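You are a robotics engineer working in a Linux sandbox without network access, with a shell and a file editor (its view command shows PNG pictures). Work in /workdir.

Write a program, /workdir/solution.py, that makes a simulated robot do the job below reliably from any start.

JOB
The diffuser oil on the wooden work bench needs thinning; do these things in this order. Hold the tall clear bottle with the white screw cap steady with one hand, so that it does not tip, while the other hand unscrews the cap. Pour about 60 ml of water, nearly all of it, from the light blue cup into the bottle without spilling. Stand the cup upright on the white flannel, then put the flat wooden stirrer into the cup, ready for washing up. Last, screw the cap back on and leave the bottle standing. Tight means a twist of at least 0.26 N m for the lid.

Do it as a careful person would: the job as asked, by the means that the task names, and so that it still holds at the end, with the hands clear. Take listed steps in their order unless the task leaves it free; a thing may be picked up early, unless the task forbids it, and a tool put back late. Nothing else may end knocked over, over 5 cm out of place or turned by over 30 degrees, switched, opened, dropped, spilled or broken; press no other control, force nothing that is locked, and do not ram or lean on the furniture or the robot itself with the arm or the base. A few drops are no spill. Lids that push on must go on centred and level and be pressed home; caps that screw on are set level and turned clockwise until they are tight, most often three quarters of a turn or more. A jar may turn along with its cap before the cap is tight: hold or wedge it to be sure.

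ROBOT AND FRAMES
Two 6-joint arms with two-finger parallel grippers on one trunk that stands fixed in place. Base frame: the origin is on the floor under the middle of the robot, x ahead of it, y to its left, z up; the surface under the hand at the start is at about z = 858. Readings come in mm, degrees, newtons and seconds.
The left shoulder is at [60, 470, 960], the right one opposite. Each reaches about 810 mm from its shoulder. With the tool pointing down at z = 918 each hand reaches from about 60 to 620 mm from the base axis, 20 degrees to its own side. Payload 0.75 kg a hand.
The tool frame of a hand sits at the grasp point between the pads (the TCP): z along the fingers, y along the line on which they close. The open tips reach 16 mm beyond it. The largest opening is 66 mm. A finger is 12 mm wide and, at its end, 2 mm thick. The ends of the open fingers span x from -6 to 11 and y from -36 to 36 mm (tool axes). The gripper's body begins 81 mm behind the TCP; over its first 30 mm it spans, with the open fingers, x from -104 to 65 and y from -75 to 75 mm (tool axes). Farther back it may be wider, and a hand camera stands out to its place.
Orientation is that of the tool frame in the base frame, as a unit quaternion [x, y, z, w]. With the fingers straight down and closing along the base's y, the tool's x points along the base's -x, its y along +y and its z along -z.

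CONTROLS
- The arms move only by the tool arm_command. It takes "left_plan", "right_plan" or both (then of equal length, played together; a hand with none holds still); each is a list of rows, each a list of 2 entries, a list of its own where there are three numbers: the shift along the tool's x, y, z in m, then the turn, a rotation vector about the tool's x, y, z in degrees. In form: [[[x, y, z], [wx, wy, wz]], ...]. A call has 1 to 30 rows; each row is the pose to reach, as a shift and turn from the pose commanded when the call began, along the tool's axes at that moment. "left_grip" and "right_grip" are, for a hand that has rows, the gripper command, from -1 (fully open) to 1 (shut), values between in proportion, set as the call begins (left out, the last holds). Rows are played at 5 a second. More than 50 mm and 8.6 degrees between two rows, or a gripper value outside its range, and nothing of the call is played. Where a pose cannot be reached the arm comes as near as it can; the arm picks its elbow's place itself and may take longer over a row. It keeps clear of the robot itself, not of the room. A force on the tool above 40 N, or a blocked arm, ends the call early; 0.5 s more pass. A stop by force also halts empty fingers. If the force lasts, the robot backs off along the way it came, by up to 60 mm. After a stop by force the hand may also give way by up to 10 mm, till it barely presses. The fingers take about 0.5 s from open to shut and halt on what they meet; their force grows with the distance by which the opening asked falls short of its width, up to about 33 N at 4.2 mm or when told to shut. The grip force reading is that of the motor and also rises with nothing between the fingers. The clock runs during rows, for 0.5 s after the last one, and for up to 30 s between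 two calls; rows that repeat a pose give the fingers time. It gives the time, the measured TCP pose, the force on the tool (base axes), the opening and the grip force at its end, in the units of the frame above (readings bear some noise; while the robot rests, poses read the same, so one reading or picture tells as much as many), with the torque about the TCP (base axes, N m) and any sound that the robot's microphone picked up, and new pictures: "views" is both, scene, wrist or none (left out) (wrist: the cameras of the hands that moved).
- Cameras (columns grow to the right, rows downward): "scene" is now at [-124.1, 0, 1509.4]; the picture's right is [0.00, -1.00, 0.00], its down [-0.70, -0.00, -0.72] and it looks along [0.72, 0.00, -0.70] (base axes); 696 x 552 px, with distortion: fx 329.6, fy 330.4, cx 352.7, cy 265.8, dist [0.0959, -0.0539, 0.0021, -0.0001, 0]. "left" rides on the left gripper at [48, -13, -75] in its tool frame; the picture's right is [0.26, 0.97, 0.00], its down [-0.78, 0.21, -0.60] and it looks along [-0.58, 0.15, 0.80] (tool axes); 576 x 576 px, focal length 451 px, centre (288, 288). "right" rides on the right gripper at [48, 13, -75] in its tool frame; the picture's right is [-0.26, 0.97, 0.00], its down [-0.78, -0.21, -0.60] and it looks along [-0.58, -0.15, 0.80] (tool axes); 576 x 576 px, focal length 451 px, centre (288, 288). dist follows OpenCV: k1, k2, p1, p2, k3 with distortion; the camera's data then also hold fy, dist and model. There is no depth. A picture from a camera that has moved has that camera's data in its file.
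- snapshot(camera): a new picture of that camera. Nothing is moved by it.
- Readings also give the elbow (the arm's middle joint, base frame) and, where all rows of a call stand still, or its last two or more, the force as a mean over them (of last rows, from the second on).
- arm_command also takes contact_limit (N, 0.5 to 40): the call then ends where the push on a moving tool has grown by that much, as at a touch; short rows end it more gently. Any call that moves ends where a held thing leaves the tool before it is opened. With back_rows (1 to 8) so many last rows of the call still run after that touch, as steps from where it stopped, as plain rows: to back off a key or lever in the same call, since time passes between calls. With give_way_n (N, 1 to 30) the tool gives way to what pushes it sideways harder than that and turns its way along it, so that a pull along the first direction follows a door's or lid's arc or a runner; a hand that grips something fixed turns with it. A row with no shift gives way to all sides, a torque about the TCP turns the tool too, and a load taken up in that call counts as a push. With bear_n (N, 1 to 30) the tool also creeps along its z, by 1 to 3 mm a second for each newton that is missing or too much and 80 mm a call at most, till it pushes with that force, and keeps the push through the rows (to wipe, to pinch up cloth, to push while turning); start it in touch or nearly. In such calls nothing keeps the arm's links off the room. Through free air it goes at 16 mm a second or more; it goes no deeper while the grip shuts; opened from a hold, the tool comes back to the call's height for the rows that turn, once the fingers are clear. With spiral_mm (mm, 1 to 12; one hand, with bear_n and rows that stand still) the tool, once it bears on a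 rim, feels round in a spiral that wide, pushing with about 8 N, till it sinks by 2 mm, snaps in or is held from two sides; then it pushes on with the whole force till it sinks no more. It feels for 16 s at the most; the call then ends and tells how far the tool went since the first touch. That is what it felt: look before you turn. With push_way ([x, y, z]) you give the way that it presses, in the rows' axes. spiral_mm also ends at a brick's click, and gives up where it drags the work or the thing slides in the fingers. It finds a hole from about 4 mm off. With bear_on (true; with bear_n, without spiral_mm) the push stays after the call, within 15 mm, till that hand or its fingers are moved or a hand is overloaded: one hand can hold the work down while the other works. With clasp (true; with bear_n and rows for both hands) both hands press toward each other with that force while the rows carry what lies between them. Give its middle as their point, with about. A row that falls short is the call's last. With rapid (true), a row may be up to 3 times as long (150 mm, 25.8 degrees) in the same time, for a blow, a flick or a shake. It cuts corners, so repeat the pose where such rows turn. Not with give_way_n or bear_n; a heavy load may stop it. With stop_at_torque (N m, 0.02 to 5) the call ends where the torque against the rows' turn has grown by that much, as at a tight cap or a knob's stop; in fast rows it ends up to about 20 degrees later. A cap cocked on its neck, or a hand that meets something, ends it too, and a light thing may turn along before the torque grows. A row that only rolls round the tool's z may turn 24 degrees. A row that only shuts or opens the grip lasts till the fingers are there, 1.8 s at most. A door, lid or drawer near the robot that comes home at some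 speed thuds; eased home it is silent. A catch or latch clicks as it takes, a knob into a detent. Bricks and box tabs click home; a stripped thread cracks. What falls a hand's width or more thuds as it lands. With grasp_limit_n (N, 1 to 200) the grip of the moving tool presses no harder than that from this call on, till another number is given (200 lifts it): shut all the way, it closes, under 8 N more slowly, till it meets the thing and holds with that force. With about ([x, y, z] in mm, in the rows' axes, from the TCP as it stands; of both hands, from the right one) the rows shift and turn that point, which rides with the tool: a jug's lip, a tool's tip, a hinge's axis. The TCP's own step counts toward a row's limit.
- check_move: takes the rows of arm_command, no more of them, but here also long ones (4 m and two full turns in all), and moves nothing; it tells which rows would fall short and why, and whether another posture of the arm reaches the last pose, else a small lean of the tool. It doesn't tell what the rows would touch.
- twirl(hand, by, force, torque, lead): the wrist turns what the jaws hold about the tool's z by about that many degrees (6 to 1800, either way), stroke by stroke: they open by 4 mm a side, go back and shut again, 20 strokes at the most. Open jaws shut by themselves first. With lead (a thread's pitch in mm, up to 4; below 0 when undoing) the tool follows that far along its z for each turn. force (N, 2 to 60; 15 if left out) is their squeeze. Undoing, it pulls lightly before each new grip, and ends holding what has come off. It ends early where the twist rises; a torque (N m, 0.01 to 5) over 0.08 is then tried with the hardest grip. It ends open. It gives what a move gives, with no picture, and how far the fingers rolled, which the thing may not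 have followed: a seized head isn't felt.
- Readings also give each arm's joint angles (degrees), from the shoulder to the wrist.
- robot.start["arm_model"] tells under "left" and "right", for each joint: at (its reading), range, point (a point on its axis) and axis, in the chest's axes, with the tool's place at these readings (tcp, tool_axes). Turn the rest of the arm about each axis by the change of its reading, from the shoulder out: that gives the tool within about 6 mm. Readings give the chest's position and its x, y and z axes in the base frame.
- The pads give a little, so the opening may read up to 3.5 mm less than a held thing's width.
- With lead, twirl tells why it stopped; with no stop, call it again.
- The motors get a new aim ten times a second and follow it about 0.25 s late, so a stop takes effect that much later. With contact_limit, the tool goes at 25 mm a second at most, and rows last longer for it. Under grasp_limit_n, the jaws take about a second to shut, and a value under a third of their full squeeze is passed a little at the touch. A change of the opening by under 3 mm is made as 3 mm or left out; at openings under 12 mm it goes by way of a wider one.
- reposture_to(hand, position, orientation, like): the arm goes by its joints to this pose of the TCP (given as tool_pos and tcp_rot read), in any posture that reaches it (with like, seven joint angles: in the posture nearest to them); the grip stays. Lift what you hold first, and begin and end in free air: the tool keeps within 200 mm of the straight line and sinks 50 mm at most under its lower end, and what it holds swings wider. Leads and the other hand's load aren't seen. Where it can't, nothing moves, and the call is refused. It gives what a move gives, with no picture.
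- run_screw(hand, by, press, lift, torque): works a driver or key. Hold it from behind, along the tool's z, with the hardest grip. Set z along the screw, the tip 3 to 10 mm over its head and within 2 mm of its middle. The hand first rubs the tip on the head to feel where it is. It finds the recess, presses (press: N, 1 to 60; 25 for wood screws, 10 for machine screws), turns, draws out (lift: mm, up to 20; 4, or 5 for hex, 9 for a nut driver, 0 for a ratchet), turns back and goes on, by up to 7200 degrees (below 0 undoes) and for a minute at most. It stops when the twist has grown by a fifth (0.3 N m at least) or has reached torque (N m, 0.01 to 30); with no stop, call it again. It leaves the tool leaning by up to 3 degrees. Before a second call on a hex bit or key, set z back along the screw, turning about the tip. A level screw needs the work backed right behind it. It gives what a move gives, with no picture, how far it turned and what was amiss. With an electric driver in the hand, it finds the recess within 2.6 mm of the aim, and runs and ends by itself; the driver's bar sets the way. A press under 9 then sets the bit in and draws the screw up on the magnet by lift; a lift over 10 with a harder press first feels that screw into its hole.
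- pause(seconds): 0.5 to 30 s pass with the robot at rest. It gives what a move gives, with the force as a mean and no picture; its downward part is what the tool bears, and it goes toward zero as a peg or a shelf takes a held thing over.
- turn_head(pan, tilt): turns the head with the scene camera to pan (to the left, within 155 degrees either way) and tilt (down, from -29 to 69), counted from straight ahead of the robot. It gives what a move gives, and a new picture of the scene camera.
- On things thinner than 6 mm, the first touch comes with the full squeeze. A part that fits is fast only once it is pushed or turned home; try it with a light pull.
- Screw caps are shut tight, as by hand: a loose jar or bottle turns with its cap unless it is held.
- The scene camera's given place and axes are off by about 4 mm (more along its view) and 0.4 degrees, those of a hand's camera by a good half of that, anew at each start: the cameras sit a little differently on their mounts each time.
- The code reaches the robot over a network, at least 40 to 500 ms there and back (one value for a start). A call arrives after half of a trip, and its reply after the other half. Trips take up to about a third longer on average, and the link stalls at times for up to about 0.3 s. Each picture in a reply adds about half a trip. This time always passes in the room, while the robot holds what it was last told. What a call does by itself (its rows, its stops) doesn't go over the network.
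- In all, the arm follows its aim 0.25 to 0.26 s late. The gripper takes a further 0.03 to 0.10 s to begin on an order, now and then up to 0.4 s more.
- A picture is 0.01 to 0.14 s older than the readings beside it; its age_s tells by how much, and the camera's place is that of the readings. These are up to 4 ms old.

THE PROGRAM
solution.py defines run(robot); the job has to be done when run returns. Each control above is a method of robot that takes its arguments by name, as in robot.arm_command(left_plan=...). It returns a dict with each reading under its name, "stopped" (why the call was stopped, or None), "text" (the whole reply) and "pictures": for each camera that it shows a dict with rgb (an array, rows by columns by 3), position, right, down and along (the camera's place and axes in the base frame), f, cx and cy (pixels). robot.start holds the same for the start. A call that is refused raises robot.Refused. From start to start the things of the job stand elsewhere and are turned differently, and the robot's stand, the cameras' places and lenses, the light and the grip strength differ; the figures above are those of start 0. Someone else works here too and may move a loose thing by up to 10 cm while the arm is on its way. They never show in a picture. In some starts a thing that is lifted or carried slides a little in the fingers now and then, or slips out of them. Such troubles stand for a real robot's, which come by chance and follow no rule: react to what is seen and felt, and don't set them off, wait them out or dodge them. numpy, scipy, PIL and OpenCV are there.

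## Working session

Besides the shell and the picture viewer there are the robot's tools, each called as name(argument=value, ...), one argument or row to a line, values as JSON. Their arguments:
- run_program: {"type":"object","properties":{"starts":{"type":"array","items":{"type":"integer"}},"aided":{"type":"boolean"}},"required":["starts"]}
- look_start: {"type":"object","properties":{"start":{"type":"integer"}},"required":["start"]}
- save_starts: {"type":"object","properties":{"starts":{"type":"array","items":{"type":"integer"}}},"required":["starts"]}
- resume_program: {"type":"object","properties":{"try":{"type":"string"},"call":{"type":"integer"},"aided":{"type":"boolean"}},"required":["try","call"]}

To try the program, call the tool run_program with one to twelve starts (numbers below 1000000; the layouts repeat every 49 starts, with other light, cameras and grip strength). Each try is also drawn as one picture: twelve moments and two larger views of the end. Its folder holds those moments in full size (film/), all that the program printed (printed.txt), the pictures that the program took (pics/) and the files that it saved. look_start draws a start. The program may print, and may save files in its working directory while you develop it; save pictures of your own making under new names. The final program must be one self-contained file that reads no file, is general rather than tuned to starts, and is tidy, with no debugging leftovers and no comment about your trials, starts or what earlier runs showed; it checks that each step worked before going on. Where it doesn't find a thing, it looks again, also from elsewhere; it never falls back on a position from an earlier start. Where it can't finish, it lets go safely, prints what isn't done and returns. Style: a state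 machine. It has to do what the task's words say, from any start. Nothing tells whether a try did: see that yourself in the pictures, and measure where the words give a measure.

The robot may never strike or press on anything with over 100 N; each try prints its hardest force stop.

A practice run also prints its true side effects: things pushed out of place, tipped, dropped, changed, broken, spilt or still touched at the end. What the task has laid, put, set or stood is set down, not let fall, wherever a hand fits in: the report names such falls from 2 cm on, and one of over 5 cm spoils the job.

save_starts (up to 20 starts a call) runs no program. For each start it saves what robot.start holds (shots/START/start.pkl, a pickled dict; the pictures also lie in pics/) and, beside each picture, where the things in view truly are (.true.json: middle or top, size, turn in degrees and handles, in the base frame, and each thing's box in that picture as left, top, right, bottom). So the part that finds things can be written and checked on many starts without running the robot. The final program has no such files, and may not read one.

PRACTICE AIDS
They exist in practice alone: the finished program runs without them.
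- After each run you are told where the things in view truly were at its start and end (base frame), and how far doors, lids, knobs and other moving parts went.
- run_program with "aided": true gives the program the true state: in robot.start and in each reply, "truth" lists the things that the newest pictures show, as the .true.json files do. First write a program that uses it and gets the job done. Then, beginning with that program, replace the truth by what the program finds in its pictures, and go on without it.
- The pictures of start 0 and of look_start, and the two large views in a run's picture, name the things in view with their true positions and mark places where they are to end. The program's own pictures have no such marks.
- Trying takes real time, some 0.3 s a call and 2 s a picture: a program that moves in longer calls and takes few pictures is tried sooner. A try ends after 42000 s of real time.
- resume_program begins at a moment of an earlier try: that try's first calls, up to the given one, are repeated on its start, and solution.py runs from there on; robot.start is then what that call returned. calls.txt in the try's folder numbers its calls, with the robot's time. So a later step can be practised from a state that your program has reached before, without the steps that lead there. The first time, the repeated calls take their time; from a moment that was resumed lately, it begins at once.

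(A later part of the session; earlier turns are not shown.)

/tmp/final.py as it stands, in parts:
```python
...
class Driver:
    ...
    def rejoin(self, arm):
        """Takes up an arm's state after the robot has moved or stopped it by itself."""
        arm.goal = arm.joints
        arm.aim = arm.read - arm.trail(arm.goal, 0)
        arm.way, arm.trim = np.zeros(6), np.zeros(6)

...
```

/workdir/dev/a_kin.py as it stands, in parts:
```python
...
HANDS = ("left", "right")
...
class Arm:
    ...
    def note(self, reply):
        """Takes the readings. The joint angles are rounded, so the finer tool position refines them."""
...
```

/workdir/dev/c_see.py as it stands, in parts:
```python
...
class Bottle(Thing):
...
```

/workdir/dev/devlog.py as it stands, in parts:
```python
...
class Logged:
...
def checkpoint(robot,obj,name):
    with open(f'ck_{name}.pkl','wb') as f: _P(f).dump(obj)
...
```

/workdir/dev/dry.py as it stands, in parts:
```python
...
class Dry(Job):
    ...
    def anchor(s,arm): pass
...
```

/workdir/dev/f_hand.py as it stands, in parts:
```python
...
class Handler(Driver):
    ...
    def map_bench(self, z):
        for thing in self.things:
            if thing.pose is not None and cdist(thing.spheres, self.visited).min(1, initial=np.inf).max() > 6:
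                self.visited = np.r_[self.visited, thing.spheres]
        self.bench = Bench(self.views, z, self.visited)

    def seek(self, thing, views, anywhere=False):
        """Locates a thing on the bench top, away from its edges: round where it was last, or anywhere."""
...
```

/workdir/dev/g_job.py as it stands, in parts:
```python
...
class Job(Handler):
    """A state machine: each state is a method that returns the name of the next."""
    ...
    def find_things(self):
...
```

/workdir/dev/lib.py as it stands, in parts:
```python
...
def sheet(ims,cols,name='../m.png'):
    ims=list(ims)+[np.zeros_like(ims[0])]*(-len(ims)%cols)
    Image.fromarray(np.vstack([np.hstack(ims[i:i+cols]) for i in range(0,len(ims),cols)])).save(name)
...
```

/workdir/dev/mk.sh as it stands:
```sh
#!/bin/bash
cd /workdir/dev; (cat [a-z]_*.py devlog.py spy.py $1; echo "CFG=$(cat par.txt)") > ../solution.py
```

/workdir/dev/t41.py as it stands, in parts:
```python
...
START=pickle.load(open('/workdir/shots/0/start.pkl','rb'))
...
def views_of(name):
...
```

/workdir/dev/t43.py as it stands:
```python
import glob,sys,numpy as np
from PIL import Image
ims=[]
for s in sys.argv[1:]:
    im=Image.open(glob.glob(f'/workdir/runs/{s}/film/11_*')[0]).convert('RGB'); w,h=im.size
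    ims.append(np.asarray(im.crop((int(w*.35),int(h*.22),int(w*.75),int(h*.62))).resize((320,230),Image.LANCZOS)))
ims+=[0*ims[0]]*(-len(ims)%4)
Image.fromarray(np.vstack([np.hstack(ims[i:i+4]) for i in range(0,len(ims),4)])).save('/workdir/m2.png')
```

```bash
cd /workdir/dev; cat > t47.py <<'EOF'
from t41 import *
V,z=views_of('046_start1047')
class r: start=START
J=Job(r); cs={v.cam:v.carrier for v in V}
J.head=cs['scene']; J.arms={h:cs[h] for h in HANDS}; J.latest=J.arms['left']
for a,b in itertools.permutations(J.arms.values()): a.other=b
J.views=V[3:23]; J.map_bench(z); print(J.find_things(),[(t.name,t.place) for t in J.things if t.pose is not None])
J.old_places.append(J.bottle.place); J.bottle.pose=None; J.bottle.shut=False
late=[v for v in V if 284<v.k<294]
for t in (J.cup,J.stirrer,J.cap):
    t.pose,s=J.seek(t,late,True); print(t.name,t.place,s)
for v in J.views: v.__dict__.pop('tints',0); v.__dict__.pop('black',0)
J.robot=Logged.__new__(Logged); J.reply=None
os.chdir('../runs/046_start1047'); checkpoint(None,(J,'x'),'slid')
sheet([cv2.resize(v.rgb,(400,400)) for v in late[-2:]],2,'/workdir/m.png')
EOF
timeout 500 python t47.py
```

```text
unscrew [('cup', array([581.1, 316.3, 872.6])), ('bottle', array([458.7,  27.7, 872.8])), ('stirrer', array([437.3, 327. , 872.3])), ('flannel', array([ 535.5, -157.6,  876.9]))]/workdir/dev/c_see.py:23: RuntimeWarning: invalid value encountered in scalar divide
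  return np.nansum(values, 0) / (np.isfinite(values).sum(0) + 0.06 * len(views))
Traceback (most recent call last):
  File "/workdir/dev/t47.py", line 11, in <module>
    t.pose,s=J.seek(t,late,True); print(t.name,t.place,s)
             ~~~~~~^^^^^^^^^^^^^
  File "/workdir/dev/f_hand.py", line 123, in seek
    return locate(thing, views, grid, near & inland, None if anywhere else thing.pose)
  File "/workdir/dev/c_see.py", line 213, in locate
    scores *= allowed & (scores > 0)
ValueError: non-broadcastable output operand with shape (1,) doesn't match the broadcast shape (224,560)
```

View /workdir/m.png

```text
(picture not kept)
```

```bash
cd /workdir; ls runs/046_start1047/pics | grep png | sed -n '58,130p' | sed 's/.png//' | tr '\n' ' '; awk 'NR<=293' runs/046_start1047/calls.txt | grep -vc reposture; awk 'NR<=293' runs/046_start1047/calls.txt | grep -cE "snapshot|turn_head"
```

```text
179_left 192_left 194_left 197_left 200_right 202_right 204_right 206_scene 207_scene 209_left 210_scene 213_left 215_left 222_left 230_right 232_right 234_right 236_scene 237_scene 239_left 253_left 254_scene 257_left 259_left 266_left 274_right 276_right 278_right 280_scene 281_scene 283_left 297_left 298_scene 300_left 302_left 306_left 308_left 320_right 322_right 324_right 326_scene 327_scene 329_left 341_right 343_right 345_right 347_scene 348_scene 350_left 361_right 364_right 367_right 369_scene 370_scene 372_left 383_right 385_right 388_right 390_scene 391_scene 393_left 404_right 406_right 409_right 411_scene 412_scene 414_left 422_left 281
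78
```

```bash
cd /workdir/dev; sed -i 's/284<v.k<294/319<v.k<328/' t47.py; timeout 500 python t47.py; cat > slid.py <<'EOF'
JOB.reply=ROBOT.start
_l=JOB.arms['left']; _l.thing,_l.hold=JOB.bottle,Bottle.grips[0][1].copy()
for _a in JOB.arms.values(): _a.note(ROBOT.start); JOB.rejoin(_a)
for _a in JOB.arms.values(): JOB.anchor(_a)
JOB.map_bench(JOB.bench.z)
_mr=Job.make_room
def _m(s): s.step='dip_stirrer' if s.step=='calibrate_arms' else s.step; return _mr(s)
Job.make_room=_m
EOF
echo "{'fix':'slid.py','cap':3000,'ck':'046_start1047/ck_slid.pkl','state':'make_room'}" > par.txt; ./mk.sh main.py
```

```text
unscrew [('cup', array([581.1, 316.3, 872.6])), ('bottle', array([458.7,  27.7, 872.8])), ('stirrer', array([437.3, 327. , 872.3])), ('flannel', array([ 535.5, -157.6,  876.9]))]
cup [ 534.4 -158.8  876.9] 0.6869155168533325
stirrer [413.2 340.5 869.4] 0.7803992260575864
cap [562.2 179.9 873.5] 0.8089899325963661
```

View /workdir/m.png

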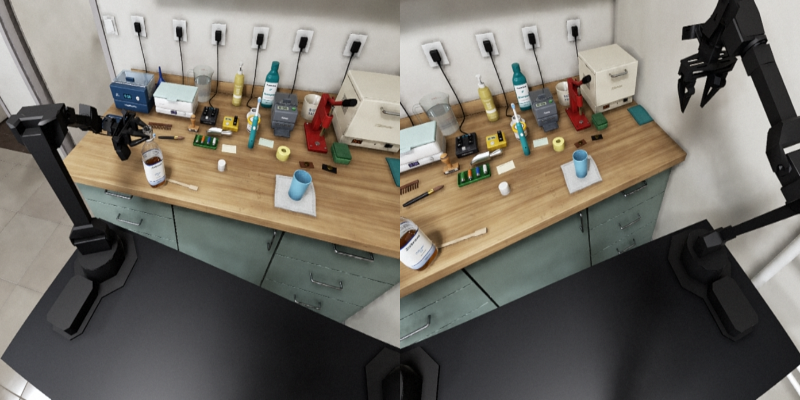

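resume_program(
  try="046_start1047",
  call=293,
)

```text
start 1047: the program ran to its end; ended at 876 s after 135 calls; force stops 0; side effects: scent oil is still touched; picture: runs/048_start1047/film.png
truly, at the start (base frame, mm): diffuser oil bottle middle [458.0, 28.0, 972.0], turned -61.0 degrees; soaking beaker middle [579.0, 316.0, 908.0], turned -50.0 degrees; face flannel middle [537.0, -158.0, 868.0], its own corners [[449.0, -84.0, 868.0], [464.0, -241.0, 868.0], [620.0, -229.0, 868.0], [606.0, -73.0, 868.0]], 100% lying open; wooden stirrer middle [436.0, 326.0, 868.0], turned -65.0 degrees; make-up brush middle [646.0, 494.0, 872.0], turned -71.0 degrees
truly, at the end (base frame, mm): diffuser oil bottle middle [409.0, 149.0, 972.0], turned -12.0 degrees; soaking beaker middle [532.0, -159.0, 913.0], turned -135.0 degrees; face flannel middle [537.0, -158.0, 868.0], its own corners [[449.0, -84.0, 868.0], [464.0, -241.0, 868.0], [620.0, -229.0, 868.0], [606.0, -73.0, 868.0]], 100% lying open; wooden stirrer middle [512.0, -145.0, 953.0], turned -35.0 degrees; lid middle [409.0, 149.0, 1070.0], turned -136.0 degrees; laundry tag middle [690.0, 176.0, 865.0], turned -78.0 degrees; rechargeable battery middle [690.0, 260.0, 876.0], turned -83.0 degrees; rechargeable battery middle [686.0, 290.0, 876.0], turned -83.0 degrees; electric toothbrush middle [743.0, 71.0, 973.0], turned -83.0 degrees; battery tray middle [685.0, 306.0, 871.0], turned -83.0 degrees; rechargeable battery middle [683.0, 322.0, 876.0], turned -83.0 degrees; rechargeable battery middle [679.0, 349.0, 876.0], turned -83.0 degrees; salt scoop middle [768.0, 255.0, 880.0], turned -83.0 degrees; label roll middle [732.0, -91.0, 880.0], turned -83.0 degrees
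truly, parts that move: stud press lever turns from 0 (shut) to 32 (open) degrees: -0 at the start, -0 to -0 on the way, -0 at the end; stud press ram slides from 0 (shut) to 37 (open) mm: 0 at the start, 0 to 0 on the way, 0 at the end; battery charger switch slides from 0 (shut) to 14 (open) mm: 0 at the start, 0 to 0 on the way, 0 at the end; label printer print button slides from 0 (shut) to 3 (open) mm: -0 at the start, -0 to -0 on the way, -0 at the end; left bench unit top drawer slides from 0 (shut) to 504 (open) mm: 0 at the start, 0 to 0 on the way, 0 at the end; electric toothbrush power button slides from 0 (shut) to 3 (open) mm: -0 at the start, -0 to -0 on the way, -0 at the end; ultraviolet steriliser start button slides from 0 (shut) to 3 (open) mm: -0 at the start, -0 to -0 on the way, -0 at the end; hot towel cabinet door turns from 0 (shut) to 88 (open) degrees: 0 at the start, 0 to 0 on the way, 0 at the end
Trouble in putting the stirrer into the cup: list index out of range
Trouble in putting the stirrer into the cup: list index out of range
```

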